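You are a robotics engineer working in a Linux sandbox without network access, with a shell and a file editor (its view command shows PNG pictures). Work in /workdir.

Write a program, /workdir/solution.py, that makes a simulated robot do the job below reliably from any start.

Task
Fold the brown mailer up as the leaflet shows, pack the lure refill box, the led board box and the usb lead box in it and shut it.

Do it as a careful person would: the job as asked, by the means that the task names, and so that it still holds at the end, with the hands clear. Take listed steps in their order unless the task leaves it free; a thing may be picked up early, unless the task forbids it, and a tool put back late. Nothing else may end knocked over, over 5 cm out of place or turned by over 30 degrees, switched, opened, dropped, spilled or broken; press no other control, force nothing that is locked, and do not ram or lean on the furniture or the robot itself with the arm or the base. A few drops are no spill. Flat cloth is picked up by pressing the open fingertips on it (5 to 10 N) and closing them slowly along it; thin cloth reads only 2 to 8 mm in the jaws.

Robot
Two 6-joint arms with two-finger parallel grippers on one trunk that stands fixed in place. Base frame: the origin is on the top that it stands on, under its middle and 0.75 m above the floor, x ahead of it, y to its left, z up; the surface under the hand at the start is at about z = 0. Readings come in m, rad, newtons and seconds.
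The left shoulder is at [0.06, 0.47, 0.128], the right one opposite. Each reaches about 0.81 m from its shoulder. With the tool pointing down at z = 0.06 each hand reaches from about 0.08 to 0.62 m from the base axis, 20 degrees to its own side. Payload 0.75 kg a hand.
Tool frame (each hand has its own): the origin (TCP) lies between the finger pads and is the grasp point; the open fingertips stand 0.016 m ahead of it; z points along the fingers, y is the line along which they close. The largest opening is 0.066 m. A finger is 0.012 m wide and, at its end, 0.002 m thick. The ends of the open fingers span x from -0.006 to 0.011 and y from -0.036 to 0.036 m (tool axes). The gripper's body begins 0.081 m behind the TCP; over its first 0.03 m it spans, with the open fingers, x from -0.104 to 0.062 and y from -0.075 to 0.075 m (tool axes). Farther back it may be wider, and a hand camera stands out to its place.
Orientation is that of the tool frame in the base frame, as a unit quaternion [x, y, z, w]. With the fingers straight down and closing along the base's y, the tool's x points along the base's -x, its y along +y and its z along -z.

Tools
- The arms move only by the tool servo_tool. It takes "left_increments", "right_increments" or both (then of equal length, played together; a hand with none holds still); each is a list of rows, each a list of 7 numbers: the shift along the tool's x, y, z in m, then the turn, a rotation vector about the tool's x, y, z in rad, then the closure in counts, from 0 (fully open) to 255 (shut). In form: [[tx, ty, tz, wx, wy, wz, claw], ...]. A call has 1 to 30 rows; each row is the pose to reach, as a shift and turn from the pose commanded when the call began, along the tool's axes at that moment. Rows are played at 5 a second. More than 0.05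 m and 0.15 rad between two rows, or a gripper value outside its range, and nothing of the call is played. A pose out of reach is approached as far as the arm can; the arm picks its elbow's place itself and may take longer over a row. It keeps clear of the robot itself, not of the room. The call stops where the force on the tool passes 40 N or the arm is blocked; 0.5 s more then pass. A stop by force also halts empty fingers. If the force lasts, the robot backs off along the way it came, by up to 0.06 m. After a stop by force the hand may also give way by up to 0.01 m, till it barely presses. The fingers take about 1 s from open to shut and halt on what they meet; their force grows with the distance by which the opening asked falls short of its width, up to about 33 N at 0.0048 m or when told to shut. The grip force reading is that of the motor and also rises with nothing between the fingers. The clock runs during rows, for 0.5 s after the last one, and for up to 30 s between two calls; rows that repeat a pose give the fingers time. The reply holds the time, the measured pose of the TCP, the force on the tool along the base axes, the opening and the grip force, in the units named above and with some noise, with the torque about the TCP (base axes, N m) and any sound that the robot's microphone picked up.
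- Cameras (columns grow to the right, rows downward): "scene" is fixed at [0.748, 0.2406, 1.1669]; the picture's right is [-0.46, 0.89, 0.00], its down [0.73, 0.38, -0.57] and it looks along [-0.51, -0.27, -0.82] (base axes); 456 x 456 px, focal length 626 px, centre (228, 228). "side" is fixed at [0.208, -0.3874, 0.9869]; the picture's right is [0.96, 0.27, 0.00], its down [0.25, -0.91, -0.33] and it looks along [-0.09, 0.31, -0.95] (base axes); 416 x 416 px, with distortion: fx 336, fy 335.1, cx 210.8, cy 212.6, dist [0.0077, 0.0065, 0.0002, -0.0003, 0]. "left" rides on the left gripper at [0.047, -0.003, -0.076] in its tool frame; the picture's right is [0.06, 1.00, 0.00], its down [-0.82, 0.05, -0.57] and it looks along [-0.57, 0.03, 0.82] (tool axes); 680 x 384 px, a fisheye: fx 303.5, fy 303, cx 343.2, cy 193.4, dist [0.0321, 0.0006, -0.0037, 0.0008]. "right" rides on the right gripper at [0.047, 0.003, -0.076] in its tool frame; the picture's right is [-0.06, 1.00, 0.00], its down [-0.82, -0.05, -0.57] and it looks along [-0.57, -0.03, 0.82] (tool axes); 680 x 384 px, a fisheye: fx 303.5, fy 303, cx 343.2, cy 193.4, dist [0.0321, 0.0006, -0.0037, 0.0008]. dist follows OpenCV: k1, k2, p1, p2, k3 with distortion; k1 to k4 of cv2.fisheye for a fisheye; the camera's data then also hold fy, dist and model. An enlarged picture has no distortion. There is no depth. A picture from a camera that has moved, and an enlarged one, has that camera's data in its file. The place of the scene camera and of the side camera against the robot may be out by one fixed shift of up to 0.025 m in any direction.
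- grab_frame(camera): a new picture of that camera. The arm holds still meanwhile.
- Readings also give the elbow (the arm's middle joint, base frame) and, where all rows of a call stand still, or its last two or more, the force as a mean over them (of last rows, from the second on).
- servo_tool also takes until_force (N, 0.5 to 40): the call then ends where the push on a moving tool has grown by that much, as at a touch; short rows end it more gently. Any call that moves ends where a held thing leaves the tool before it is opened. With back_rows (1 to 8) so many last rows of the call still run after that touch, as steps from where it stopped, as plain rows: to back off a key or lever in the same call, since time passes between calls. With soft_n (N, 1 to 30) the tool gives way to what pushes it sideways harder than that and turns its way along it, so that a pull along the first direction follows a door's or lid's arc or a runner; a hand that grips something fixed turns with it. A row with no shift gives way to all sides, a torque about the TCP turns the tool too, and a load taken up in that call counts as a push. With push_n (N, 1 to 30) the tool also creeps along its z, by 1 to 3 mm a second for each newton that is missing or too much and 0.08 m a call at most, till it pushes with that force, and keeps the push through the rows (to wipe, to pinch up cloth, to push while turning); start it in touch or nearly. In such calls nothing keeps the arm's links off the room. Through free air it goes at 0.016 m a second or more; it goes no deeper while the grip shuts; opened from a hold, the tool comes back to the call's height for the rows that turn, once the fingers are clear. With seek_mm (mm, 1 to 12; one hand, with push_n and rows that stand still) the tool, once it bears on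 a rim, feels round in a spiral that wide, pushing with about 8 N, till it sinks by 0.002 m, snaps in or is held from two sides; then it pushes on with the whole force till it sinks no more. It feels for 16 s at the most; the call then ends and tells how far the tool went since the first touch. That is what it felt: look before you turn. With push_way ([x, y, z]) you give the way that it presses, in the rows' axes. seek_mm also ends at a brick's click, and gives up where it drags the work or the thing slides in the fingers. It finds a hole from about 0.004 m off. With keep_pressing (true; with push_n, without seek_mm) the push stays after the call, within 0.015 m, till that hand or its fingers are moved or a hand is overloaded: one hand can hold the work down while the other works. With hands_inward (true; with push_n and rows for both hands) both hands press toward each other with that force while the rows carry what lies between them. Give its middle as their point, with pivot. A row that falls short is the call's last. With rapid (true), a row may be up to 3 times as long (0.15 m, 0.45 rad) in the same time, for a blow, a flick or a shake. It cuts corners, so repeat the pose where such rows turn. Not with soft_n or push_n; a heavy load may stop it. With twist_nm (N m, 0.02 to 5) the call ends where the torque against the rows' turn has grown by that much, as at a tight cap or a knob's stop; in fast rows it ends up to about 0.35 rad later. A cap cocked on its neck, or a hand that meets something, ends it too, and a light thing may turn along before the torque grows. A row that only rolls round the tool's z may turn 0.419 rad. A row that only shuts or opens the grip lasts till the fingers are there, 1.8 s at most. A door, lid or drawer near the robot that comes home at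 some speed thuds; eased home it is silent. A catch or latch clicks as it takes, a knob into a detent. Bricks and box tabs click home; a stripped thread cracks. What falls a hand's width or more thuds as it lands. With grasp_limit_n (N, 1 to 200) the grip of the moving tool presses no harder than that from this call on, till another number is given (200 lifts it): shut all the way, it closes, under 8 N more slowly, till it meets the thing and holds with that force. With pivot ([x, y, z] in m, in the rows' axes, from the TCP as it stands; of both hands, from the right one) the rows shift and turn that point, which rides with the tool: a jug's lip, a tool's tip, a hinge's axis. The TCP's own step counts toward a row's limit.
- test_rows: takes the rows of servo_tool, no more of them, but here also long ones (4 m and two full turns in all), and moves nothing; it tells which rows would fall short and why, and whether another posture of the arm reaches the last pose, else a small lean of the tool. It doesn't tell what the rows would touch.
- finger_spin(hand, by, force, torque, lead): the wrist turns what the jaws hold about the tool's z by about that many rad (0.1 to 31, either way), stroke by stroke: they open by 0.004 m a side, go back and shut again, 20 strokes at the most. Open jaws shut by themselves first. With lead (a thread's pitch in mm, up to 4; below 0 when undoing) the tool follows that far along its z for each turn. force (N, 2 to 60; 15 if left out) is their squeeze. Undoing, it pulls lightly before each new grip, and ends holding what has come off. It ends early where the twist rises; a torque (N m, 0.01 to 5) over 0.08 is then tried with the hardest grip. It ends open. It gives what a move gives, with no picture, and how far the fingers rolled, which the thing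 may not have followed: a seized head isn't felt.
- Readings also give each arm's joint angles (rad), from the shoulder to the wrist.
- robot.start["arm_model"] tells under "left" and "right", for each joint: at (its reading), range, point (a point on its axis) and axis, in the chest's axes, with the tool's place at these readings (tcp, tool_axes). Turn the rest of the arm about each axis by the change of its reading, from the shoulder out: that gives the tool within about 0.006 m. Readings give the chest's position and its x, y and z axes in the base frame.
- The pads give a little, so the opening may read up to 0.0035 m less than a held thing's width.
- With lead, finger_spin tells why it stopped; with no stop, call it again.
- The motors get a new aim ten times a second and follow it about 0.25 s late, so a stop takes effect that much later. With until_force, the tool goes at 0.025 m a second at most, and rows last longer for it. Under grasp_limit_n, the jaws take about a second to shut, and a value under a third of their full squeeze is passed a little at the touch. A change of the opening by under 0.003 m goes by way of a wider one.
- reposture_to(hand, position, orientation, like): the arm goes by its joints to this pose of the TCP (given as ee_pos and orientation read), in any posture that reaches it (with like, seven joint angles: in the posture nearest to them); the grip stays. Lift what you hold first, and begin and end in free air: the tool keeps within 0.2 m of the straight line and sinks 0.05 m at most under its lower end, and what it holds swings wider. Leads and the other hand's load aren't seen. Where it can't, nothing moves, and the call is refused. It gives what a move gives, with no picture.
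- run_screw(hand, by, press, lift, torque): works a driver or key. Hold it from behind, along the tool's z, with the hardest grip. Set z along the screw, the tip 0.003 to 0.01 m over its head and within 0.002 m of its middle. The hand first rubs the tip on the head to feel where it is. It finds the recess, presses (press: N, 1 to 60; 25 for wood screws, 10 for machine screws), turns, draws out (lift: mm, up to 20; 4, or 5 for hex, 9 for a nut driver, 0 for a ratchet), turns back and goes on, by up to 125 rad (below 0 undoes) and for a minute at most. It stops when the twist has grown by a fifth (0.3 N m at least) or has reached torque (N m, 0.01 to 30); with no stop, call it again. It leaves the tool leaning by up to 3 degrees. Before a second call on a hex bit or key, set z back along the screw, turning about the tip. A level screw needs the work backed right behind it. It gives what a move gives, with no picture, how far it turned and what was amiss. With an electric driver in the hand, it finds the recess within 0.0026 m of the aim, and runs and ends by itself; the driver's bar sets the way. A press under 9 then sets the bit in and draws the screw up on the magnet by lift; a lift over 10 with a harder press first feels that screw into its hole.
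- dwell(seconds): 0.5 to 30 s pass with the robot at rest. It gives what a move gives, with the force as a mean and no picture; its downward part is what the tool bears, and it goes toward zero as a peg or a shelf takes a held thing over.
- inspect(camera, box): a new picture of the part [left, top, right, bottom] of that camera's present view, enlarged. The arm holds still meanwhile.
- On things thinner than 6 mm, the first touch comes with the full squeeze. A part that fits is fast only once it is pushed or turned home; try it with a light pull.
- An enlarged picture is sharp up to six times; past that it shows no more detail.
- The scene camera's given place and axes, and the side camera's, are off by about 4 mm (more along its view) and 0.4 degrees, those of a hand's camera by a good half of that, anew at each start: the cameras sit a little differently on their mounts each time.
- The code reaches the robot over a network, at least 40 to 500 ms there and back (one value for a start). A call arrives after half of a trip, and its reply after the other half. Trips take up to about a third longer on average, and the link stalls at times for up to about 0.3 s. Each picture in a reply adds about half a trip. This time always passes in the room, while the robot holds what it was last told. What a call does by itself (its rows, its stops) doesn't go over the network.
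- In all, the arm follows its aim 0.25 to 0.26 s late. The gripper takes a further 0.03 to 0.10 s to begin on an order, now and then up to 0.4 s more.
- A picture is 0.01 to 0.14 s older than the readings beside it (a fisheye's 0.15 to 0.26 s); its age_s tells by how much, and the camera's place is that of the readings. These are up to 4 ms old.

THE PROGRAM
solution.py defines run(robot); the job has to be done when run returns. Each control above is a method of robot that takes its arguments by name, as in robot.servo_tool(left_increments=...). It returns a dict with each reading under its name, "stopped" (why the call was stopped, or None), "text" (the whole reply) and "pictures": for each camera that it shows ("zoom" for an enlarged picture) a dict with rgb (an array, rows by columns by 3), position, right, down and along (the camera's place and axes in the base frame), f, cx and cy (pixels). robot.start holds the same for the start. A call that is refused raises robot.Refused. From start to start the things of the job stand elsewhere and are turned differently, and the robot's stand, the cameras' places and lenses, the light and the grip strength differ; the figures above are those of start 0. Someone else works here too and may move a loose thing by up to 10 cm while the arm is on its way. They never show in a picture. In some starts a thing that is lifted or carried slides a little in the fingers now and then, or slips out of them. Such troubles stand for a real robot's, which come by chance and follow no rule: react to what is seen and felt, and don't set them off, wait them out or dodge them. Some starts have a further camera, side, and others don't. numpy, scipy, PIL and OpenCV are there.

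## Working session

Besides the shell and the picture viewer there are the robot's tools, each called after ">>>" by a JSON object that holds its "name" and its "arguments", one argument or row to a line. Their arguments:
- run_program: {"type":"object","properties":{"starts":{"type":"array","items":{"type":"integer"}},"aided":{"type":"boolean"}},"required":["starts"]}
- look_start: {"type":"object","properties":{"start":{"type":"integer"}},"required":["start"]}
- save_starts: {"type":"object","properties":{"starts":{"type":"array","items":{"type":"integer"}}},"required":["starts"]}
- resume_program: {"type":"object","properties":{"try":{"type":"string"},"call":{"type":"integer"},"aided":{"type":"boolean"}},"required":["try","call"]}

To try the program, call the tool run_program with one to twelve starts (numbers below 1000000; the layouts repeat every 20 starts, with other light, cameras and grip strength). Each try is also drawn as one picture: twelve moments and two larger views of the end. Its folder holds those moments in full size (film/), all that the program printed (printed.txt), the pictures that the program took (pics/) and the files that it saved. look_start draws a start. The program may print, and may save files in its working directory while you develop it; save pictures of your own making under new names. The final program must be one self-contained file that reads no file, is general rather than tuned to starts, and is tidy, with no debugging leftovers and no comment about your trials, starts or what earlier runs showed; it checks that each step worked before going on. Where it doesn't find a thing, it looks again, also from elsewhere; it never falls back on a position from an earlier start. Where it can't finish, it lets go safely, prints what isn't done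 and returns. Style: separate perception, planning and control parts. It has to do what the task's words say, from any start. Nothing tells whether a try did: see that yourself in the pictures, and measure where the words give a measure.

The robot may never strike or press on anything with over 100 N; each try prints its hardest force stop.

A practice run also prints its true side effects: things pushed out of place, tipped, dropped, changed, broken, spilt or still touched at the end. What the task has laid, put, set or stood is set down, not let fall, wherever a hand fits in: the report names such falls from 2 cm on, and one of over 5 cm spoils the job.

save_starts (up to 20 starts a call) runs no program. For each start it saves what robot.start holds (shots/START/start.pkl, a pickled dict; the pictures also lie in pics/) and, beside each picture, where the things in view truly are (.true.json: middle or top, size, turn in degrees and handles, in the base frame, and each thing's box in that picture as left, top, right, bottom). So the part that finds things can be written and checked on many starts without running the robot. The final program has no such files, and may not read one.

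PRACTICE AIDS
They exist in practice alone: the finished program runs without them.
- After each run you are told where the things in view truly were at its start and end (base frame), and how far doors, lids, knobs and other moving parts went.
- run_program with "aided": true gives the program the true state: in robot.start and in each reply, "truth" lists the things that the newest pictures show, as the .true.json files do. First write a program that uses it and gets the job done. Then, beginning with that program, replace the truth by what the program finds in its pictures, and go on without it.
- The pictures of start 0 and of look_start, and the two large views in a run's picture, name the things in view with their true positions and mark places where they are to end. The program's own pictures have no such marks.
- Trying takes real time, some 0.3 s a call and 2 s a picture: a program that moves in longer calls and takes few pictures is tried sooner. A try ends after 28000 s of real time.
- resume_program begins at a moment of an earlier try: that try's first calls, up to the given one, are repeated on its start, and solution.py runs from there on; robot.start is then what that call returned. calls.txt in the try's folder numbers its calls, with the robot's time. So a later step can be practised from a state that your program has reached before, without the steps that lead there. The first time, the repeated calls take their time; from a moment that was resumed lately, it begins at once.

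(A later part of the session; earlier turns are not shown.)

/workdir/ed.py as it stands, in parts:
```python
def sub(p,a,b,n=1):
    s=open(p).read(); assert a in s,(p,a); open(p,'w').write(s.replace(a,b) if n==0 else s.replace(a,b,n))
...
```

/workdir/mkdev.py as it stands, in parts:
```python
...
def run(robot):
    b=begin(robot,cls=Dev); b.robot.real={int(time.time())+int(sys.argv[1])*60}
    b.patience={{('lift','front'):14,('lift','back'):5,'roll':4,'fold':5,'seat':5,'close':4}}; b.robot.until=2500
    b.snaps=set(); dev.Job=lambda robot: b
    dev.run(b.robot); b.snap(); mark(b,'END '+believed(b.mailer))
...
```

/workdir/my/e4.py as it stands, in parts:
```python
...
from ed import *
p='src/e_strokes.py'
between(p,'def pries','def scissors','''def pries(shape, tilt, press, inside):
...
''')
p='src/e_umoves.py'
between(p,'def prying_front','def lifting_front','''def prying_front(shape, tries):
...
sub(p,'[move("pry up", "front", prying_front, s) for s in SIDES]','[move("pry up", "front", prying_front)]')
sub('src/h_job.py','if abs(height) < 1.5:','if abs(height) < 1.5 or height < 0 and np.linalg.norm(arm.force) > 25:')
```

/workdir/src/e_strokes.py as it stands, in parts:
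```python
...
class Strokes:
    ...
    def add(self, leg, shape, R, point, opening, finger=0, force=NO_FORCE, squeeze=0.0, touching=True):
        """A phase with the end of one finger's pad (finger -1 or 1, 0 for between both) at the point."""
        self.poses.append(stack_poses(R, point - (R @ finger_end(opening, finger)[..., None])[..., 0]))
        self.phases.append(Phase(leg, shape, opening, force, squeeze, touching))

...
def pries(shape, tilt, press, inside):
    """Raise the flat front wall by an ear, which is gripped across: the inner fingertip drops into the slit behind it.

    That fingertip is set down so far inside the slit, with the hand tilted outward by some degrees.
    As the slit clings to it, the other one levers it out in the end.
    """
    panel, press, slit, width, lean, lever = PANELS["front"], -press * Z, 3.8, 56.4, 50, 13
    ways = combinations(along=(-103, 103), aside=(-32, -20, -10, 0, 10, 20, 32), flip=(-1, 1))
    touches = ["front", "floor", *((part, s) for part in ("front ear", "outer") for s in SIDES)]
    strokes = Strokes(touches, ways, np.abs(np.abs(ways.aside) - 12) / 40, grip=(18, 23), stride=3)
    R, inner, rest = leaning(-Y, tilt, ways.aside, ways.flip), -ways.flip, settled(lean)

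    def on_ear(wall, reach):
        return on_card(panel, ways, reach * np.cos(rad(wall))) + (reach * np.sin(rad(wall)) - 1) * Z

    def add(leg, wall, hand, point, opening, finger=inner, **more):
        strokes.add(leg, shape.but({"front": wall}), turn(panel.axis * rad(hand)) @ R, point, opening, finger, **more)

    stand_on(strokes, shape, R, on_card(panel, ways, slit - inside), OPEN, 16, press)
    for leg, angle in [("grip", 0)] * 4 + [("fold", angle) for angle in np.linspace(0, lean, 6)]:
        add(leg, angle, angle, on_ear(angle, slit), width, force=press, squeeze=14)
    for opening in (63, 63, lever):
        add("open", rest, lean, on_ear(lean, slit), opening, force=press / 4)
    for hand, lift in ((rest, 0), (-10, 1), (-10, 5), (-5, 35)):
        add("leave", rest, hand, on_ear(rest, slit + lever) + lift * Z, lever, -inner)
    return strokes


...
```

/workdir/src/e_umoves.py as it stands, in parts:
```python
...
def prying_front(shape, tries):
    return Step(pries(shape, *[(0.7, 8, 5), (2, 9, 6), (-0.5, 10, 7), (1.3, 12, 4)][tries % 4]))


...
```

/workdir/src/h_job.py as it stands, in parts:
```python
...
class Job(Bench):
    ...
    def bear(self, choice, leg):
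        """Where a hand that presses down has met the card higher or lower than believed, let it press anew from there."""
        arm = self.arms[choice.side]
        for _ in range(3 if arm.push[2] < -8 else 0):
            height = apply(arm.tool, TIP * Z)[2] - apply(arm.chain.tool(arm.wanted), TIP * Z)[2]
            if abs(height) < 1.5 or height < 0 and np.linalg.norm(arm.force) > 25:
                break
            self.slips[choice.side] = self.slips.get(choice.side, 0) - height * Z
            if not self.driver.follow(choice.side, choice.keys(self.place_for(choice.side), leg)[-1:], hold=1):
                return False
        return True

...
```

>>> {"name": "run_program", "arguments": {
  "starts": [0,21,27,34,35,37,29,33],
  "aided": true
}}

```text
start 0: the program ran to its end; ended at 74 s after 37 calls; force stops 0; side effects: none; picture: runs/056_start0/film.png
truly, at the start (base frame, m): brown mailer middle [0.086, -0.189, 0.002], turned 33.0 degrees; lure refill box middle [0.309, 0.133, 0.02], turned 112.0 degrees; brown mailer inside top [0.084, -0.186, 0.003], turned 33.0 degrees; led board box middle [0.23, 0.095, 0.02], turned 116.0 degrees; usb lead box middle [0.151, 0.057, 0.021], turned 119.0 degrees; spares board middle [0.23, 0.095, 0.006], turned 116.0 degrees; brown mailer right inner wall middle [0.249, -0.083, 0.002], turned to 0.0 degrees (shut 90.0, open 0.0); brown mailer right wall top middle [0.22, -0.102, 0.002], turned to 0.0 degrees (shut 90.0, open 0.0); brown mailer right front ear middle [0.23, -0.199, 0.002], turned to -0.0 degrees (shut 90.0, open 0.0); brown mailer right outer wall middle [0.191, -0.121, 0.002], turned to -0.0 degrees (shut 90.0, open 0.0); brown mailer right back ear middle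 [0.135, -0.054, 0.002], turned to 0.0 degrees (shut 90.0, open 0.0); brown mailer right lid wing middle [0.079, 0.015, 0.002], turned to 0.0 degrees (shut 90.0, open 0.0); brown mailer front wall middle [0.134, -0.263, 0.002], turned to 0.0 degrees (shut 90.0, open 0.0); brown mailer back wall middle [0.038, -0.116, 0.002], turned to -0.0 degrees (shut 90.0, open 0.0); brown mailer left front ear middle [0.037, -0.325, 0.002], turned to -0.0 degrees (shut 90.0, open 0.0); brown mailer lid middle [-0.009, -0.043, 0.002], turned to -0.0 degrees (shut 90.0, open 0.0)
truly, at the end (base frame, m): brown mailer middle [0.08, -0.199, 0.002], turned 31.0 degrees; lure refill box middle [0.309, 0.133, 0.02], turned 112.0 degrees; brown mailer inside top [0.078, -0.195, 0.003], turned 31.0 degrees; led board box middle [0.23, 0.095, 0.02], turned 116.0 degrees; usb lead box middle [0.151, 0.057, 0.021], turned 119.0 degrees; brown mailer right front ear middle [0.224, -0.213, 0.002], turned to -0.0 degrees (shut 90.0, open 0.0); brown mailer right outer wall middle [0.187, -0.134, 0.002], turned to 0.0 degrees (shut 90.0, open 0.0); brown mailer right wall top middle [0.217, -0.116, 0.002], turned to 0.6 degrees (shut 90.0, open 0.0); brown mailer right inner wall middle [0.246, -0.098, 0.002], turned to -0.0 degrees (shut 90.0, open 0.0); brown mailer front wall middle [0.126, -0.274, 0.002], turned to 0.0 degrees (shut 90.0, open 0.0); brown mailer right back ear middle [0.134, -0.065, 0.002], turned to 0.3 degrees (shut 90.0, open 0.0); brown mailer back wall middle [0.035, -0.123, 0.002], turned to -0.0 degrees (shut 90.0, open 0.0); brown mailer left front ear middle [0.027, -0.332, 0.002], turned to 0.1 degrees (shut 90.0, open 0.0); brown mailer right lid wing middle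 [0.08, 0.005, 0.002], turned to 0.2 degrees (shut 90.0, open 0.0); brown mailer left outer wall middle [-0.026, -0.264, 0.002], turned to 0.0 degrees (shut 90.0, open 0.0); brown mailer lid middle [-0.01, -0.05, 0.002], turned to 0.0 degrees (shut 90.0, open 0.0)
truly, parts that move: brown mailer right inner wall turns from 90 (shut) to 0 (open) degrees: 0 at the start, 0 to 0 on the way, -0 at the end; brown mailer right wall top turns from 90 (shut) to 0 (open) degrees: 0 at the start, 0 to 0.6 on the way, 0.6 at the end; brown mailer right front ear turns from 90 (shut) to 0 (open) degrees: -0 at the start, -0 to 4.3 on the way, -0 at the end; brown mailer right outer wall turns from 90 (shut) to 0 (open) degrees: -0 at the start, -0 to 0.3 on the way, 0 at the end; brown mailer right back ear turns from 90 (shut) to 0 (open) degrees: 0 at the start, 0 to 0.3 on the way, 0.3 at the end; brown mailer right lid wing turns from 90 (shut) to 0 (open) degrees: 0 at the start, 0 to 0.2 on the way, 0.2 at the end; brown mailer front wall turns from 90 (shut) to 0 (open) degrees: 0 at the start, 0 to 0.9 on the way, 0 at the end; brown mailer back wall turns from 90 (shut) to 0 (open) degrees: -0 at the start, -0.1 to -0 on the way, -0 at the end

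start 21: the program ran to its end; ended at 82 s after 30 calls; force stops 0; side effects: none; picture: runs/056_start21/film.png
truly, at the start (base frame, m): brown mailer middle [0.091, -0.124, 0.002], turned 31.0 degrees; lure refill box middle [0.415, -0.066, 0.02], turned 2.0 degrees; brown mailer inside top [0.089, -0.12, 0.003], turned 31.0 degrees; led board box middle [0.407, 0.021, 0.02], turned 6.0 degrees; usb lead box middle [0.398, 0.109, 0.021], turned 9.0 degrees; spares board middle [0.407, 0.021, 0.006], turned 6.0 degrees; brown mailer right inner wall middle [0.259, -0.025, 0.002], turned to 0.0 degrees (shut 90.0, open 0.0); brown mailer right wall top middle [0.229, -0.042, 0.002], turned to 0.0 degrees (shut 90.0, open 0.0); brown mailer right outer wall middle [0.199, -0.06, 0.002], turned to -0.0 degrees (shut 90.0, open 0.0); brown mailer right back ear middle [0.146, 0.009, 0.002], turned to 0.0 degrees (shut 90.0, open 0.0); brown mailer right front ear middle [0.234, -0.14, 0.002], turned to -0.0 degrees (shut 90.0, open 0.0); brown mailer right lid wing middle [0.093, 0.08, 0.002], turned to 0.0 degrees (shut 90.0, open 0.0); brown mailer front wall middle [0.136, -0.199, 0.002], turned to 0.0 degrees (shut 90.0, open 0.0); brown mailer back wall middle [0.047, -0.048, 0.002], turned to -0.0 degrees (shut 90.0, open 0.0); brown mailer left front ear middle [0.036, -0.257, 0.002], turned to -0.0 degrees (shut 90.0, open 0.0); brown mailer lid middle [0.003, 0.026, 0.002], turned to -0.0 degrees (shut 90.0, open 0.0)
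truly, at the end (base frame, m): brown mailer middle [0.086, -0.109, 0.002], turned 30.0 degrees; lure refill box middle [0.415, -0.066, 0.02], turned 2.0 degrees; brown mailer inside top [0.084, -0.105, 0.003], turned 30.0 degrees; led board box middle [0.407, 0.021, 0.02], turned 6.0 degrees; usb lead box middle [0.398, 0.109, 0.021], turned 9.0 degrees; brown mailer right front ear middle [0.229, -0.125, 0.002], turned to -0.0 degrees (shut 90.0, open 0.0); brown mailer right outer wall middle [0.194, -0.045, 0.002], turned to 0.0 degrees (shut 90.0, open 0.0); brown mailer right wall top middle [0.224, -0.028, 0.002], turned to 0.2 degrees (shut 90.0, open 0.0); brown mailer front wall middle [0.131, -0.184, 0.002], turned to 0.0 degrees (shut 90.0, open 0.0); brown mailer right inner wall middle [0.254, -0.01, 0.002], turned to 0.1 degrees (shut 90.0, open 0.0); brown mailer right back ear middle [0.142, 0.024, 0.002], turned to 0.1 degrees (shut 90.0, open 0.0); brown mailer back wall middle [0.042, -0.033, 0.002], turned to -0.0 degrees (shut 90.0, open 0.0); brown mailer left front ear middle [0.031, -0.242, 0.002], turned to 0.0 degrees (shut 90.0, open 0.0); spares board middle [0.407, 0.021, 0.006], turned 6.0 degrees; brown mailer left outer wall middle [-0.021, -0.172, 0.002], turned to 0.0 degrees (shut 90.0, open 0.0); brown mailer right lid wing middle [0.089, 0.095, 0.002], turned to 0.1 degrees (shut 90.0, open 0.0)
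truly, parts that move: brown mailer right inner wall turns from 90 (shut) to 0 (open) degrees: 0 at the start, 0 to 0.1 on the way, 0.1 at the end; brown mailer right wall top turns from 90 (shut) to 0 (open) degrees: 0 at the start, 0 to 0.2 on the way, 0.2 at the end; brown mailer right outer wall turns from 90 (shut) to 0 (open) degrees: -0 at the start, -0 to 0.1 on the way, 0 at the end; brown mailer right back ear turns from 90 (shut) to 0 (open) degrees: 0 at the start, 0 to 0.1 on the way, 0.1 at the end; brown mailer right front ear turns from 90 (shut) to 0 (open) degrees: -0 at the start, -0 to 0.1 on the way, -0 at the end; brown mailer right lid wing turns from 90 (shut) to 0 (open) degrees: 0 at the start, 0 to 0.1 on the way, 0.1 at the end; brown mailer front wall turns from 90 (shut) to 0 (open) degrees: 0 at the start, 0 to 0.2 on the way, 0 at the end; brown mailer back wall turns from 90 (shut) to 0 (open) degrees: -0 at the start, -0.1 to -0 on the way, -0 at the end

start 27: the program ran to its end; ended at 96 s after 50 calls; force stops 1, the hardest at 42 N; side effects: none; picture: runs/056_start27/film.png
truly, at the start (base frame, m): brown mailer middle [0.073, -0.231, 0.002], turned 20.0 degrees; lure refill box middle [0.295, 0.182, 0.02], turned 127.0 degrees; brown mailer inside top [0.072, -0.227, 0.003], turned 20.0 degrees; led board box middle [0.228, 0.125, 0.02], turned 131.0 degrees; usb lead box middle [0.161, 0.068, 0.021], turned 134.0 degrees; spares board middle [0.228, 0.125, 0.006], turned 131.0 degrees; brown mailer right inner wall middle [0.255, -0.165, 0.002], turned to 0.0 degrees (shut 90.0, open 0.0); brown mailer right lid wing middle [0.112, -0.031, 0.002], turned to 0.0 degrees (shut 90.0, open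 0.0); brown mailer right back ear middle [0.152, -0.11, 0.002], turned to 0.0 degrees (shut 90.0, open 0.0); brown mailer right wall top middle [0.223, -0.176, 0.002], turned to 0.0 degrees (shut 90.0, open 0.0); brown mailer right front ear middle [0.21, -0.273, 0.002], turned to -0.0 degrees (shut 90.0, open 0.0); brown mailer right outer wall middle [0.19, -0.188, 0.002], turned to -0.0 degrees (shut 90.0, open 0.0); brown mailer front wall middle [0.103, -0.313, 0.002], turned to 0.0 degrees (shut 90.0, open 0.0); brown mailer lid middle [0.014, -0.067, 0.002], turned to -0.0 degrees (shut 90.0, open 0.0); brown mailer back wall middle [0.043, -0.148, 0.002], turned to -0.0 degrees (shut 90.0, open 0.0); brown mailer tuck flap middle [-0.015, 0.011, 0.002], turned to -0.0 degrees (shut 90.0, open 0.0)
truly, at the end (base frame, m): brown mailer middle [0.06, -0.213, 0.002], turned 16.0 degrees; lure refill box middle [0.295, 0.182, 0.02], turned 127.0 degrees; brown mailer inside top [0.059, -0.209, 0.003], turned 16.0 degrees; led board box middle [0.228, 0.125, 0.02], turned 131.0 degrees; usb lead box middle [0.161, 0.068, 0.021], turned 134.0 degrees; brown mailer right front ear middle [0.195, -0.263, 0.01], turned to -1.2 degrees (shut 90.0, open 0.0); brown mailer right outer wall middle [0.18, -0.178, 0.002], turned to 0.0 degrees (shut 90.0, open 0.0); brown mailer right wall top middle [0.214, -0.168, 0.002], turned to 1.2 degrees (shut 90.0, open 0.0); brown mailer right inner wall middle [0.246, -0.158, 0.003], turned to 1.2 degrees (shut 90.0, open 0.0); brown mailer front wall middle [0.085, -0.296, 0.011], turned to 17.3 degrees (shut 90.0, open 0.0); brown mailer right back ear middle [0.146, -0.098, 0.002], turned to 0.1 degrees (shut 90.0, open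 0.0); brown mailer back wall middle [0.035, -0.129, 0.002], turned to -0.1 degrees (shut 90.0, open 0.0); brown mailer left front ear middle [-0.026, -0.327, 0.011], turned to 0.1 degrees (shut 90.0, open 0.0); brown mailer right lid wing middle [0.112, -0.016, 0.002], turned to 0.8 degrees (shut 90.0, open 0.0); brown mailer left outer wall middle [-0.06, -0.248, 0.002], turned to 0.1 degrees (shut 90.0, open 0.0); brown mailer lid middle [0.011, -0.046, 0.002], turned to 0.0 degrees (shut 90.0, open 0.0)
truly, parts that move: brown mailer right inner wall turns from 90 (shut) to 0 (open) degrees: 0 at the start, 0 to 1.2 on the way, 1.2 at the end; brown mailer right lid wing turns from 90 (shut) to 0 (open) degrees: 0 at the start, -0.1 to 0.8 on the way, 0.8 at the end; brown mailer right back ear turns from 90 (shut) to 0 (open) degrees: 0 at the start, 0 to 0.1 on the way, 0.1 at the end; brown mailer right wall top turns from 90 (shut) to 0 (open) degrees: 0 at the start, 0 to 1.2 on the way, 1.2 at the end; brown mailer right front ear turns from 90 (shut) to 0 (open) degrees: -0 at the start, -4.7 to 6.1 on the way, -1.2 at the end; brown mailer right outer wall turns from 90 (shut) to 0 (open) degrees: -0 at the start, -1.8 to 0.2 on the way, 0 at the end; brown mailer front wall turns from 90 (shut) to 0 (open) degrees: 0 at the start, 0 to 51.2 on the way, 17.3 at the end; brown mailer lid turns from 90 (shut) to 0 (open) degrees: -0 at the start, -0 to 0.2 on the way, 0 at the end

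start 34: the program ran to its end; ended at 24 s after 12 calls; force stops 0; side effects: none; picture: runs/056_start34/film.png
truly, at the start (base frame, m): brown mailer middle [0.223, 0.141, 0.002], turned -104.0 degrees; lure refill box middle [0.394, -0.308, 0.02], turned 24.0 degrees; brown mailer inside top [0.227, 0.14, 0.003], turned -104.0 degrees; led board box middle [0.354, -0.23, 0.02], turned 27.0 degrees; usb lead box middle [0.314, -0.152, 0.021], turned 31.0 degrees; spares board middle [0.354, -0.23, 0.006], turned 27.0 degrees; brown mailer lid middle [0.392, 0.099, 0.002], turned to -0.0 degrees (shut 90.0, open 0.0); brown mailer back wall middle [0.309, 0.12, 0.002], turned to -0.0 degrees (shut 90.0, open 0.0); brown mailer right lid wing middle [0.368, -0.003, 0.002], turned to 0.0 degrees (shut 90.0, open 0.0); brown mailer right back ear middle [0.28, 0.009, 0.002], turned to 0.0 degrees (shut 90.0, open 0.0); brown mailer tuck flap middle [0.473, 0.08, 0.002], turned to -0.0 degrees (shut 90.0, open 0.0); brown mailer right outer wall middle [0.193, 0.02, 0.002], turned to -0.0 degrees (shut 90.0, open 0.0); brown mailer left lid wing middle [0.418, 0.201, 0.002], turned to 0.0 degrees (shut 90.0, open 0.0); brown mailer left back ear middle [0.335, 0.232, 0.002], turned to 0.0 degrees (shut 90.0, open 0.0); brown mailer right wall top middle [0.185, -0.014, 0.002], turned to 0.0 degrees (shut 90.0, open 0.0); mailer leaflet middle [0.605, 0.056, 0.133], turned -92.0 degrees
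truly, at the end (base frame, m): brown mailer middle [0.218, 0.14, 0.002], turned -104.0 degrees; lure refill box middle [0.394, -0.308, 0.02], turned 24.0 degrees; brown mailer inside top [0.222, 0.139, 0.003], turned -104.0 degrees; led board box middle [0.354, -0.23, 0.02], turned 27.0 degrees; usb lead box middle [0.314, -0.152, 0.021], turned 31.0 degrees; brown mailer left front ear middle [0.162, 0.272, 0.009], turned to -1.1 degrees (shut 90.0, open 0.0); brown mailer left outer wall middle [0.248, 0.261, 0.002], turned to 0.0 degrees (shut 90.0, open 0.0); brown mailer left wall top middle [0.256, 0.295, 0.002], turned to 0.6 degrees (shut 90.0, open 0.0); brown mailer front wall middle [0.134, 0.161, 0.01], turned to 15.8 degrees (shut 90.0, open 0.0); brown mailer left inner wall middle [0.265, 0.328, 0.002], turned to 0.4 degrees (shut 90.0, open 0.0); brown mailer left back ear middle [0.33, 0.231, 0.002], turned to 0.3 degrees (shut 90.0, open 0.0); brown mailer back wall middle [0.303, 0.119, 0.002], turned to -0.1 degrees (shut 90.0, open 0.0); brown mailer right front ear middle [0.107, 0.049, 0.01], turned to -0.0 degrees (shut 90.0, open 0.0); brown mailer right outer wall middle [0.187, 0.019, 0.002], turned to 0.2 degrees (shut 90.0, open 0.0); brown mailer left lid wing middle [0.413, 0.2, 0.002], turned to 0.2 degrees (shut 90.0, open 0.0); brown mailer lid middle [0.387, 0.098, 0.002], turned to 0.1 degrees (shut 90.0, open 0.0)
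truly, parts that move: brown mailer lid turns from 90 (shut) to 0 (open) degrees: -0 at the start, -0 to 0.1 on the way, 0.1 at the end; brown mailer back wall turns from 90 (shut) to 0 (open) degrees: -0 at the start, -0.1 to -0 on the way, -0.1 at the end; brown mailer right lid wing turns from 90 (shut) to 0 (open) degrees: 0 at the start, 0 to 0 on the way, 0 at the end; brown mailer right back ear turns from 90 (shut) to 0 (open) degrees: 0 at the start, 0 to 0 on the way, 0 at the end; brown mailer tuck flap turns from 90 (shut) to 0 (open) degrees: -0 at the start, -0 to -0 on the way, -0 at the end; brown mailer right outer wall turns from 90 (shut) to 0 (open) degrees: -0 at the start, -0 to 0.2 on the way, 0.2 at the end; brown mailer left lid wing turns from 90 (shut) to 0 (open) degrees: 0 at the start, 0 to 0.2 on the way, 0.2 at the end; brown mailer left back ear turns from 90 (shut) to 0 (open) degrees: 0 at the start, 0 to 0.3 on the way, 0.3 at the end

start 35: the program ran to its end; ended at 23 s after 12 calls; force stops 0; side effects: none; picture: runs/056_start35/film.png
truly, at the start (base frame, m): brown mailer middle [0.077, -0.215, 0.002], turned 10.0 degrees; lure refill box middle [0.349, 0.145, 0.02], turned -141.0 degrees; brown mailer inside top [0.076, -0.211, 0.003], turned 10.0 degrees; led board box middle [0.409, 0.08, 0.02], turned -137.0 degrees; usb lead box middle [0.468, 0.016, 0.021], turned -134.0 degrees; spares board middle [0.409, 0.08, 0.006], turned -137.0 degrees; brown mailer right lid wing middle [0.151, -0.024, 0.002], turned to 0.0 degrees (shut 90.0, open 0.0); brown mailer right back ear middle [0.175, -0.11, 0.002], turned to 0.0 degrees (shut 90.0, open 0.0); brown mailer right inner wall middle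 [0.268, -0.181, 0.002], turned to 0.0 degrees (shut 90.0, open 0.0); brown mailer right wall top middle [0.234, -0.187, 0.002], turned to 0.0 degrees (shut 90.0, open 0.0); brown mailer right front ear middle [0.205, -0.28, 0.002], turned to -0.0 degrees (shut 90.0, open 0.0); brown mailer right outer wall middle [0.2, -0.193, 0.002], turned to -0.0 degrees (shut 90.0, open 0.0); brown mailer lid middle [0.047, -0.043, 0.002], turned to -0.0 degrees (shut 90.0, open 0.0); brown mailer tuck flap middle [0.033, 0.039, 0.002], turned to -0.0 degrees (shut 90.0, open 0.0); brown mailer front wall middle [0.092, -0.301, 0.002], turned to 0.0 degrees (shut 90.0, open 0.0); brown mailer back wall middle [0.062, -0.128, 0.002], turned to -0.0 degrees (shut 90.0, open 0.0)
truly, at the end (base frame, m): brown mailer middle [0.078, -0.209, 0.002], turned 6.0 degrees; lure refill box middle [0.349, 0.145, 0.02], turned -141.0 degrees; brown mailer inside top [0.078, -0.205, 0.003], turned 6.0 degrees; led board box middle [0.409, 0.08, 0.02], turned -137.0 degrees; usb lead box middle [0.468, 0.016, 0.021], turned -134.0 degrees; brown mailer right front ear middle [0.201, -0.283, 0.007], turned to -1.1 degrees (shut 90.0, open 0.0); brown mailer right outer wall middle [0.202, -0.197, 0.002], turned to -0.3 degrees (shut 90.0, open 0.0); brown mailer right wall top middle [0.237, -0.193, 0.002], turned to 1.1 degrees (shut 90.0, open 0.0); brown mailer front wall middle [0.087, -0.296, 0.007], turned to 10.8 degrees (shut 90.0, open 0.0); brown mailer right inner wall middle [0.271, -0.19, 0.002], turned to 0.4 degrees (shut 90.0, open 0.0); brown mailer right back ear middle [0.184, -0.111, 0.002], turned to 0.0 degrees (shut 90.0, open 0.0); brown mailer back wall middle [0.069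, -0.121, 0.002], turned to -0.0 degrees (shut 90.0, open 0.0); brown mailer left front ear middle [-0.028, -0.306, 0.007], turned to 0.0 degrees (shut 90.0, open 0.0); brown mailer right lid wing middle [0.165, -0.025, 0.002], turned to 0.0 degrees (shut 90.0, open 0.0); brown mailer left outer wall middle [-0.046, -0.222, 0.002], turned to 0.2 degrees (shut 90.0, open 0.0); brown mailer lid middle [0.06, -0.036, 0.002], turned to 0.0 degrees (shut 90.0, open 0.0)
truly, parts that move: brown mailer right lid wing turns from 90 (shut) to 0 (open) degrees: 0 at the start, 0 to 0 on the way, 0 at the end; brown mailer right back ear turns from 90 (shut) to 0 (open) degrees: 0 at the start, 0 to 0 on the way, 0 at the end; brown mailer right inner wall turns from 90 (shut) to 0 (open) degrees: 0 at the start, 0 to 0.4 on the way, 0.4 at the end; brown mailer right wall top turns from 90 (shut) to 0 (open) degrees: 0 at the start, 0 to 1.2 on the way, 1.1 at the end; brown mailer right front ear turns from 90 (shut) to 0 (open) degrees: -0 at the start, -1.1 to 5.1 on the way, -1.1 at the end; brown mailer right outer wall turns from 90 (shut) to 0 (open) degrees: -0 at the start, -0.3 to 0.1 on the way, -0.3 at the end; brown mailer lid turns from 90 (shut) to 0 (open) degrees: -0 at the start, -0 to -0 on the way, 0 at the end; brown mailer tuck flap turns from 90 (shut) to 0 (open) degrees: -0 at the start, -0 to -0 on the way, -0 at the end

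start 37: the program ran to its end; ended at 28 s after 12 calls; force stops 0; side effects: none; picture: runs/056_start37/film.png
truly, at the start (base frame, m): brown mailer middle [0.159, 0.157, 0.002], turned -81.0 degrees; lure refill box middle [0.175, -0.261, 0.02], turned -74.0 degrees; brown mailer inside top [0.163, 0.158, 0.003], turned -81.0 degrees; led board box middle [0.258, -0.232, 0.02], turned -71.0 degrees; usb lead box middle [0.341, -0.202, 0.021], turned -67.0 degrees; brown mailer right lid wing middle [0.347, 0.079, 0.002], turned to 0.0 degrees (shut 90.0, open 0.0); brown mailer right back ear middle [0.262, 0.056, 0.002], turned to 0.0 degrees (shut 90.0, open 0.0); brown mailer lid middle [0.331, 0.183, 0.002], turned to -0.0 degrees (shut 90.0, open 0.0); spares board middle [0.258, -0.232, 0.006], turned -71.0 degrees; brown mailer tuck flap middle [0.413, 0.196, 0.002], turned to -0.0 degrees (shut 90.0, open 0.0); brown mailer back wall middle [0.246, 0.17, 0.002], turned to -0.0 degrees (shut 90.0, open 0.0); mailer leaflet middle [0.58, 0.014, 0.133], turned -86.0 degrees; brown mailer right outer wall middle [0.177, 0.033, 0.002], turned to -0.0 degrees (shut 90.0, open 0.0); brown mailer right wall top middle [0.183, -0.001, 0.002], turned to 0.0 degrees (shut 90.0, open 0.0); brown mailer right inner wall middle [0.188, -0.035, 0.002], turned to 0.0 degrees (shut 90.0, open 0.0); brown mailer left lid wing middle [0.316, 0.287, 0.002], turned to 0.0 degrees (shut 90.0, open 0.0)
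truly, at the end (base frame, m): brown mailer middle [0.16, 0.154, 0.002], turned -81.0 degrees; lure refill box middle [0.175, -0.261, 0.02], turned -74.0 degrees; brown mailer inside top [0.164, 0.155, 0.003], turned -81.0 degrees; led board box middle [0.258, -0.232, 0.02], turned -71.0 degrees; usb lead box middle [0.341, -0.202, 0.021], turned -67.0 degrees; brown mailer left front ear middle [0.057, 0.254, 0.009], turned to -0.4 degrees (shut 90.0, open 0.0); brown mailer left outer wall middle [0.14, 0.277, 0.002], turned to 0.1 degrees (shut 90.0, open 0.0); brown mailer left wall top middle [0.135, 0.312, 0.002], turned to 0.9 degrees (shut 90.0, open 0.0); brown mailer front wall middle [0.075, 0.14, 0.01], turned to 15.2 degrees (shut 90.0, open 0.0); brown mailer left inner wall middle [0.129, 0.346, 0.003], turned to 1.0 degrees (shut 90.0, open 0.0); brown mailer left back ear middle [0.227, 0.282, 0.002], turned to 0.0 degrees (shut 90.0, open 0.0); brown mailer back wall middle [0.247, 0.168, 0.002], turned to -0.1 degrees (shut 90.0, open 0.0); brown mailer right front ear middle [0.095, 0.027, 0.009], turned to 0.0 degrees (shut 90.0, open 0.0); brown mailer right outer wall middle [0.181, 0.031, 0.002], turned to 0.8 degrees (shut 90.0, open 0.0); brown mailer left lid wing middle [0.316, 0.286, 0.002], turned to 0.0 degrees (shut 90.0, open 0.0); brown mailer lid middle [0.333, 0.182, 0.002], turned to 0.1 degrees (shut 90.0, open 0.0)
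truly, parts that move: brown mailer right lid wing turns from 90 (shut) to 0 (open) degrees: 0 at the start, 0 to 0 on the way, 0 at the end; brown mailer right back ear turns from 90 (shut) to 0 (open) degrees: 0 at the start, 0 to 0 on the way, 0 at the end; brown mailer lid turns from 90 (shut) to 0 (open) degrees: -0 at the start, -0 to 0.1 on the way, 0.1 at the end; brown mailer tuck flap turns from 90 (shut) to 0 (open) degrees: -0 at the start, -0 to -0 on the way, -0 at the end; brown mailer back wall turns from 90 (shut) to 0 (open) degrees: -0 at the start, -0.1 to -0 on the way, -0.1 at the end; brown mailer right outer wall turns from 90 (shut) to 0 (open) degrees: -0 at the start, -0 to 0.8 on the way, 0.8 at the end; brown mailer right wall top turns from 90 (shut) to 0 (open) degrees: 0 at the start, 0 to 0 on the way, -0 at the end; brown mailer right inner wall turns from 90 (shut) to 0 (open) degrees: 0 at the start, 0 to 0 on the way, 0 at the end

start 29: the program ran to its end; ended at 64 s after 21 calls; force stops 0; side effects: none; picture: runs/056_start29/film.png
truly, at the start (base frame, m): brown mailer middle [0.167, 0.085, 0.002], turned -85.0 degrees; lure refill box middle [0.265, -0.399, 0.02], turned 10.0 degrees; brown mailer inside top [0.171, 0.085, 0.003], turned -85.0 degrees; led board box middle [0.244, -0.313, 0.02], turned 14.0 degrees; usb lead box middle [0.223, -0.228, 0.021], turned 17.0 degrees; spares board middle [0.244, -0.313, 0.006], turned 14.0 degrees; brown mailer left lid wing middle [0.333, 0.204, 0.002], turned to 0.0 degrees (shut 90.0, open 0.0); brown mailer left back ear middle [0.244, 0.207, 0.002], turned to 0.0 degrees (shut 90.0, open 0.0); brown mailer left inner wall middle [0.151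, 0.278, 0.002], turned to 0.0 degrees (shut 90.0, open 0.0); brown mailer right inner wall middle [0.183, -0.109, 0.002], turned to 0.0 degrees (shut 90.0, open 0.0); brown mailer left wall top middle [0.154, 0.244, 0.002], turned to 0.0 degrees (shut 90.0, open 0.0); brown mailer left outer wall middle [0.157, 0.209, 0.002], turned to -0.0 degrees (shut 90.0, open 0.0); brown mailer right wall top middle [0.181, -0.075, 0.002], turned to 0.0 degrees (shut 90.0, open 0.0)
truly, at the end (base frame, m): brown mailer middle [0.172, 0.089, 0.002], turned -83.0 degrees; lure refill box middle [0.265, -0.399, 0.02], turned 10.0 degrees; brown mailer inside top [0.176, 0.09, 0.003], turned -83.0 degrees; led board box middle [0.244, -0.313, 0.02], turned 14.0 degrees; usb lead box middle [0.223, -0.228, 0.021], turned 17.0 degrees; brown mailer left front ear middle [0.073, 0.192, 0.009], turned to -1.1 degrees (shut 90.0, open 0.0); brown mailer left outer wall middle [0.157, 0.213, 0.002], turned to 0.0 degrees (shut 90.0, open 0.0); brown mailer left wall top middle [0.152, 0.248, 0.002], turned to 1.0 degrees (shut 90.0, open 0.0); brown mailer front wall middle [0.086, 0.078, 0.01], turned to 15.3 degrees (shut 90.0, open 0.0); brown mailer left inner wall middle [0.148, 0.282, 0.003], turned to 1.1 degrees (shut 90.0, open 0.0); brown mailer left back ear middle [0.244, 0.214, 0.002], turned to 0.0 degrees (shut 90.0, open 0.0); brown mailer back wall middle [0.26, 0.1, 0.002], turned to -0.5 degrees (shut 90.0, open 0.0); brown mailer right front ear middle [0.102, -0.036, 0.01], turned to 0.9 degrees (shut 90.0, open 0.0); brown mailer right outer wall middle [0.188, -0.035, 0.002], turned to 0.2 degrees (shut 90.0, open 0.0); brown mailer left lid wing middle [0.332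, 0.215, 0.002], turned to 0.0 degrees (shut 90.0, open 0.0); brown mailer lid middle [0.345, 0.111, 0.002], turned to 0.1 degrees (shut 90.0, open 0.0)
truly, parts that move: brown mailer left lid wing turns from 90 (shut) to 0 (open) degrees: 0 at the start, 0 to 0 on the way, 0 at the end; brown mailer left back ear turns from 90 (shut) to 0 (open) degrees: 0 at the start, 0 to 0.1 on the way, 0 at the end; brown mailer left inner wall turns from 90 (shut) to 0 (open) degrees: 0 at the start, 0 to 1.1 on the way, 1.1 at the end; brown mailer right inner wall turns from 90 (shut) to 0 (open) degrees: 0 at the start, 0 to 0 on the way, 0 at the end; brown mailer left wall top turns from 90 (shut) to 0 (open) degrees: 0 at the start, 0 to 1 on the way, 1 at the end; brown mailer left outer wall turns from 90 (shut) to 0 (open) degrees: -0 at the start, -0.1 to -0 on the way, 0 at the end; brown mailer right wall top turns from 90 (shut) to 0 (open) degrees: 0 at the start, 0 to 0 on the way, 0 at the end; brown mailer left front ear turns from 90 (shut) to 0 (open) degrees: -0 at the start, -4.5 to 4.3 on the way, -1.1 at the end

start 33: the program ran to its end; ended at 49 s after 21 calls; force stops 0; side effects: none; picture: runs/056_start33/film.png
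truly, at the start (base frame, m): brown mailer middle [0.075, -0.229, 0.002], turned 18.0 degrees; lure refill box middle [0.137, 0.162, 0.02], turned -113.0 degrees; brown mailer inside top [0.074, -0.226, 0.003], turned 18.0 degrees; led board box middle [0.22, 0.132, 0.02], turned -109.0 degrees; usb lead box middle [0.303, 0.103, 0.021], turned -106.0 degrees; spares board middle [0.22, 0.132, 0.006], turned -109.0 degrees; brown mailer right front ear middle [0.212, -0.276, 0.002], turned to -0.0 degrees (shut 90.0, open 0.0); brown mailer right inner wall middle [0.26, -0.169, 0.002], turned to 0.0 degrees (shut 90.0, open 0.0); brown mailer right wall top middle [0.227, -0.18, 0.002], turned to 0.0 degrees (shut 90.0, open 0.0); brown mailer right outer wall middle [0.194, -0.191, 0.002], turned to -0.0 degrees (shut 90.0, open 0.0); brown mailer right lid wing middle [0.121, -0.031, 0.002], turned to 0.0 degrees (shut 90.0, open 0.0); brown mailer right back ear middle [0.158, -0.111, 0.002], turned to 0.0 degrees (shut 90.0, open 0.0); brown mailer front wall middle [0.103, -0.313, 0.002], turned to 0.0 degrees (shut 90.0, open 0.0); brown mailer lid middle [0.021, -0.064, 0.002], turned to -0.0 degrees (shut 90.0, open 0.0); brown mailer tuck flap middle [-0.005, 0.015, 0.002], turned to -0.0 degrees (shut 90.0, open 0.0); brown mailer back wall middle [0.048, -0.146, 0.002], turned to -0.0 degrees (shut 90.0, open 0.0)
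truly, at the end (base frame, m): brown mailer middle [0.079, -0.224, 0.002], turned 15.0 degrees; lure refill box middle [0.137, 0.162, 0.02], turned -113.0 degrees; brown mailer inside top [0.078, -0.22, 0.003], turned 15.0 degrees; led board box middle [0.22, 0.132, 0.02], turned -109.0 degrees; usb lead box middle [0.303, 0.103, 0.021], turned -106.0 degrees; brown mailer right front ear middle [0.212, -0.277, 0.009], turned to -1.1 degrees (shut 90.0, open 0.0); brown mailer right outer wall middle [0.2, -0.192, 0.002], turned to 0.0 degrees (shut 90.0, open 0.0); brown mailer right wall top middle [0.233, -0.183, 0.002], turned to 1.2 degrees (shut 90.0, open 0.0); brown mailer right inner wall middle [0.266, -0.174, 0.003], turned to 1.2 degrees (shut 90.0, open 0.0); brown mailer front wall middle [0.101, -0.308, 0.009], turned to 14.7 degrees (shut 90.0, open 0.0); brown mailer right back ear middle [0.168, -0.111, 0.002], turned to 0.2 degrees (shut 90.0, open 0.0); brown mailer back wall middle [0.056, -0.139, 0.002], turned to -0.1 degrees (shut 90.0, open 0.0); brown mailer left front ear middle [-0.01, -0.337, 0.009], turned to 0.0 degrees (shut 90.0, open 0.0); brown mailer right lid wing middle [0.136, -0.028, 0.002], turned to 0.1 degrees (shut 90.0, open 0.0); brown mailer left outer wall middle [-0.042, -0.256, 0.002], turned to 0.1 degrees (shut 90.0, open 0.0); brown mailer lid middle [0.034, -0.056, 0.002], turned to 0.0 degrees (shut 90.0, open 0.0)
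truly, parts that move: brown mailer right front ear turns from 90 (shut) to 0 (open) degrees: -0 at the start, -4.2 to 0.2 on the way, -1.1 at the end; brown mailer right inner wall turns from 90 (shut) to 0 (open) degrees: 0 at the start, 0 to 1.2 on the way, 1.2 at the end; brown mailer right wall top turns from 90 (shut) to 0 (open) degrees: 0 at the start, 0 to 1.2 on the way, 1.2 at the end; brown mailer right outer wall turns from 90 (shut) to 0 (open) degrees: -0 at the start, -0 to 0.1 on the way, 0 at the end; brown mailer right lid wing turns from 90 (shut) to 0 (open) degrees: 0 at the start, 0 to 0.1 on the way, 0.1 at the end; brown mailer right back ear turns from 90 (shut) to 0 (open) degrees: 0 at the start, 0 to 0.2 on the way, 0.2 at the end; brown mailer front wall turns from 90 (shut) to 0 (open) degrees: 0 at the start, 0 to 46.5 on the way, 14.7 at the end; brown mailer lid turns from 90 (shut) to 0 (open) degrees: -0 at the start, -0 to -0 on the way, 0 at the end
```

```bash
cd /workdir; for s in 0 21 27 29 33 34 35 37; do echo "-- $s"; W=110 ./lg 056 $s | grep -v "glance\|seen\|anchor\|TEXT" | head -15; done
```

```text
-- 0
 plan ('pry up', 'front') 0.06 R:alo=-103,asi=-10,fli=-1 1s
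[7] set r tip [103.9 -88.8   1.1] err [-0.9 -0.8  0.4] F [-0. -1. 26.] op 65.7
[8] grip r tip [104.2 -86.7   0.6] err [-0.7  1.4  0.7] F [ 0.  2. 25.] op 61.2
[9] fold r tip [104.1 -74.9  17.4] err [-0.7  2.2 -6.9] F [-5. -4.  8.] op 41.5
  [12] NO sh0.88 mv [ 0.6 -0.9  1.1] BAD FW=13/0 FW~18
==  call 16 t=35 cpu=4 @14:53:36 |  | [87, -190, 2] 34 t0
 plan ('pry up', 'front') -0.02 R:alo=-103,asi=-10,fli=-1 0s
[20] set r tip [103.6 -88.4   0.3] err [-1.7 -1.5  0.6] F [-0. -1. 24.] op 65.2
[21] grip r tip [105.8 -89.9  -0. ] err [ 0.4 -1.7  1.2] F [ 1.  1. 29.] op 54.6
[23] fold r tip [106.1 -77.8  16.6] err [ 1.1 -0.4 -6.8] F [-5. -6.  8.] op 41.2
==  call 26 t=54 cpu=5 @14:54:12 |  | [80, -198, 2] 31 t0
 plan ('pry up', 'front') 0.01 R:alo=-103,asi=-10,fli=-1 0s
[31] set r tip [102.7 -86.4   1.6] err [-2.1 -0.  -1.9] F [-2. -1. 24.] op 65.2
[33] grip r tip [103.5 -84.9   1.1] err [-1.5  3.4  0.5] F [-0.  4. 31.] op 61.8
[34] fold r tip [102.6 -71.6  17.9] err [-2.3  5.2 -6.8] F [-5. -1. 16.] op 41.0
-- 21
 plan ('pry up', 'front') 0.34 R:alo=-103,asi=0,fli=-1 1s
[7] set r tip [104.1 -88.2   1.2] err [-0.7 -0.2 -0.1] F [ 1. -1. 16.] op 65.5
[8] grip r tip [104.9 -88.9   1.2] err [ 0.1 -0.7  0.8] F [-1. -2. 16.] op 57.8
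[9] fold r tip [104.1 -77.4  18.5] err [-0.6 -0.5 -6.2] F [-2. -6.  8.] op 40.2
==  call 12 t=34 cpu=3 @14:53:47 |  | [89, -117, 2] 30 t0
 plan ('pry up', 'front') 0.34 R:alo=-103,asi=0,fli=-1 0s
[16] set r tip [103.9 -88.7   0.4] err [-0.8 -1.6 -1.4] F [-1.  1. 16.] op 66.0
[17] grip r tip [103.9 -89.6   0.5] err [-0.8 -1.3 -0.5] F [ 2.  1. 18.] op 58.1
[18] fold r tip [103.5 -76.6  18.6] err [-1.   0.8 -6.8] F [-2. -5.  7.] op 41.6
==  call 21 t=63 cpu=4 @14:54:30 |  | [85, -111, 2] 31 t0
 plan ('pry up', 'front') 0.34 R:alo=-103,asi=0,fli=-1 0s
[25] set r tip [104.7 -87.4   1.9] err [-0.  -1.2 -0.4] F [-3. -1. 15.] op 65.5
[26] grip r tip [104.9 -89.    1.9] err [ 0.1 -0.7  0.7] F [ 2.  3. 16.] op 44.0
[27] fold r tip [104.4 -74.2  18.5] err [-0.3  2.3 -6.9] F [-3. -6. 12.] op 40.6
==  call 30 t=81 cpu=5 @14:55:02 |  | [86, -109, 2] 30 t0
-- 27
 slide R:x=-40,y=20,azi=0,lea=0,rol=120 [  73.4 -234.8   19.6] -> [  53.4 -214.8   19.6] 2
[7] set+grip r tip [-41.3  18.9   1.1] err [-0.5 -2.4 -1.2] F [-2. -1. 14.] op 0.0
 slide R:x=-40,y=20,azi=0,lea=0,rol=120 [  70.2 -231.7   19.2] -> [  50.2 -211.7   19.2] 2
[15] set+grip r tip [-41.5  19.1   1.2] err [-0.7 -2.2 -1.4] F [-0.  1. 20.] op 0.0
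 plan ('pry up', 'front') 0.79 R:alo=-103,asi=-10,fli=-1 4s
[23] set r tip [103.4 -89.4   0.8] err [-1.2 -1.  -1.7] F [1. 0. 9.] op 65.5
[24] grip r tip [102.9 -89.6  -0.8] err [-1.7 -0.9 -2.4] F [-0.  0. 10.] op 56.2
[26] fold r tip [104.  -72.1  20.7] err [-0.6  5.  -5. ] F [-2. -3.  1.] op 42.7
== FW=3 call 29 t=56 cpu=6 @14:54:01 | FW=4 | [60, -213, 2] 16 t0
 plan ('pry up', 'front') 0.78 R:alo=-103,asi=-20,fli=-1 0s
[34] set r tip [103.9 -87.5   0.6] err [-0.6 -0.2 -2.4] F [ 1.  1. 18.] op 65.7
[36] grip STOPPED r tip [104.  -88.2   0.7] err [0. 0. 0.] F [1. 1. 4.] op 65.6
== FW=3 call 39 t=70 cpu=7 @14:54:22 | FW=4 | [60, -212, 2] 17 t0
 plan ('pry up', 'front') 0.79 R:alo=-103,asi=-10,fli=-1 0s
[44] set r tip [103.8 -86.4   1.4] err [-0.8 -0.2 -2.1] F [-1.  0. 16.] op 65.6
-- 29
 plan ('pry up', 'front') 0.59 L:alo=103,asi=0,fli=-1 1s
[7] set l tip [-103.2  -88.     1.7] err [-1.9  0.3 -0.1] F [ 2.  0. 17.] op 66.0
[8] grip l tip [-103.5  -85.7    1.2] err [-2.2  2.7  0.4] F [ 2.  2. 22.] op 59.0
[9] fold l tip [-106.2  -72.3   17.8] err [-4.9  4.7 -7.3] F [-4. -2.  4.] op 41.8
==  call 12 t=32 cpu=3 @14:53:21 |  | [168, 84, 2] -85 t0
 plan ('pry up', 'front') 0.61 L:alo=103,asi=0,fli=-1 0s
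[16] set l tip [-103.3  -86.6    0.6] err [-2.   0.7  0.3] F [-0. -2. 27.] op 66.1
[17] grip l tip [-103.1  -84.3    0.6] err [-1.8  4.1  1.2] F [-1.  1. 26.] op 60.4
[18] fold l tip [-103.4  -77.3   22. ] err [-2.1  0.3 -2. ] F [-6. -7. 15.] op 55.3
== FW=14 call 21 t=63 cpu=4 @14:54:13 | FW=15 | [172, 89, 2] -83 t0
-- 33
 plan ('pry up', 'front') 0.81 R:alo=-103,asi=-10,fli=-1 1s
[7] set r tip [104.4 -87.6   0.9] err [-0.1  0.3 -0.1] F [-2. -1. 20.] op 65.6
[8] grip r tip [105.  -86.6   0.6] err [0.4 1.5 0.6] F [-3. -1. 27.] op 61.1
[9] fold r tip [104.5 -74.4  18.5] err [-0.   2.6 -6. ] F [-1. -3.  7.] op 41.9
==  call 12 t=32 cpu=3 @14:53:47 |  | [77, -226, 2] 17 t0
 plan ('pry up', 'front') 0.82 R:alo=-103,asi=-20,fli=-1 0s
[16] set r tip [105.9 -86.8   1. ] err [1.1 0.5 0.1] F [-1.  1. 22.] op 65.8
[17] grip r tip [106.4 -88.5   0.9] err [1.5 0.  0.8] F [-2.  1. 30.] op 55.7
[18] fold r tip [106.4 -78.4  22.9] err [ 1.6 -0.3 -2. ] F [-4. -9. 20.] op 55.3
== FW=12 call 21 t=49 cpu=4 @14:54:18 | FW=15 | [79, -224, 2] 15 t0
-- 34
 plan ('pry up', 'front') 0.79 L:alo=103,asi=-10,fli=-1 1s
[7] set l tip [-102.7  -90.2    0.9] err [-1.5 -1.7  3. ] F [-4. -8. 32.] op 64.7
[8] grip l tip [-102.7  -86.     0.9] err [-1.6  2.5  3.9] F [-3.  2. 29.] op 55.3
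[9] fold l tip [-102.8  -74.6   25.1] err [-1.6  2.9  3.6] F [-8. -7. 29.] op 55.0
== FW=14 call 12 t=24 cpu=3 @14:53:35 | FW=16 | [218, 140, 2] -104 t0
-- 35
 plan ('pry up', 'front') 0.78 R:alo=-103,asi=-10,fli=-1 1s
[7] set r tip [104.8 -88.3   0.7] err [ 0.2 -0.2 -0.1] F [-0. -1. 15.] op 65.6
[8] grip r tip [105.7 -87.    0.4] err [1.  1.2 0.5] F [ 1.  2. 20.] op 57.2
[9] fold r tip [105.1 -73.7  18.3] err [ 0.6  3.3 -5.9] F [-1. -4.  5.] op 41.5
== FW=11 call 12 t=23 cpu=3 @14:53:12 | FW=11 | [78, -209, 2] 6 t0
-- 37
 plan ('pry up', 'front') 0.75 L:alo=103,asi=-10,fli=-1 1s
[7] set l tip [-104.4  -87.7    2.2] err [-3.1  0.6 -0.8] F [-0. -1.  5.] op 66.0
[8] grip l tip [-104.7  -88.2    0.3] err [-3.3  0.4 -1.7] F [-0. -1. 14.] op 55.4
[9] fold l tip [-104.8  -75.3   23.1] err [-3.6  2.1 -3.3] F [-4. -3. 10.] op 55.1
== FW=14 call 12 t=28 cpu=3 @14:53:41 | FW=15 | [160, 154, 2] -81 t0
```

```bash
cd /workdir; cat > my/e5.py <<'E'
import sys; sys.path.insert(0,'/workdir')
from ed import *
p='src/e_strokes.py'
sub(p,'grip=(18, 23), stride=3)','grip=(25, 21), stride=3)')
sub(p,'for angle in np.linspace(0, lean, 6)]:\n        add(leg, angle, angle','for angle in (1, 1.5, 2, 3, 5, *np.linspace(10, lean, 5))]:\n        add(leg, angle, angle')
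sub('src/e_umoves.py','[(0.7, 8, 5), (2, 9, 6), (-0.5, 10, 7), (1.3, 12, 4)][tries % 4]','[(2, 9, 4), (1.3, 8, 3), (2.8, 10, 5), (1.7, 11, 6), (0.5, 7, 4), (3.5, 9, 2)][tries % 6]')
sub('src/h_job.py','if abs(height) < 1.5 or','if abs(height) < 2.5 or')
sub('src/h_job.py','self.slips.get(choice.side, 0) - height * Z','self.slips.get(choice.side, 0) - (height - np.sign(height)) * Z')
sub('mkdev.py',"('lift','front'):14,","('lift','front'):6,'pry up':12,")
E
python3 my/e5.py; (N=1 timeout 200 python3 mock.py 0  > my/a.txt 2>&1 & N=1 timeout 200 python3 mock.py 7 > my/b.txt 2>&1; wait); cat my/a.txt my/b.txt; python3 mkdev.py 44; cp -r src my/src057; free -g | head -2
```

```text
0 ok [  88.8 -147.9  -49.4] slides 11 sim 792 cpu 32 0.1 0.8 0.9 0.4 0.8 1.7 1.5 1.8 1.7 2.2 1.3 0.7 0.6 2.3 |7| 0.3 0.0 0.0 |8| 0.0 0.1 0.9 0.9
7 ok [ 228.4 -176.6  -22.1] slides 11 sim 800 cpu 32 0.6 1.5 1.7 1.1 0.8 2.0 1.7 1.5 1.2 2.8 0.9 0.5 0.4 1.7 |8| 0.0 0.0 0.0 |9| 0.2 0.2 0.6 1.8
               total        used        free      shared  buff/cache   available
Mem:               3           0           3           0           0           3
```

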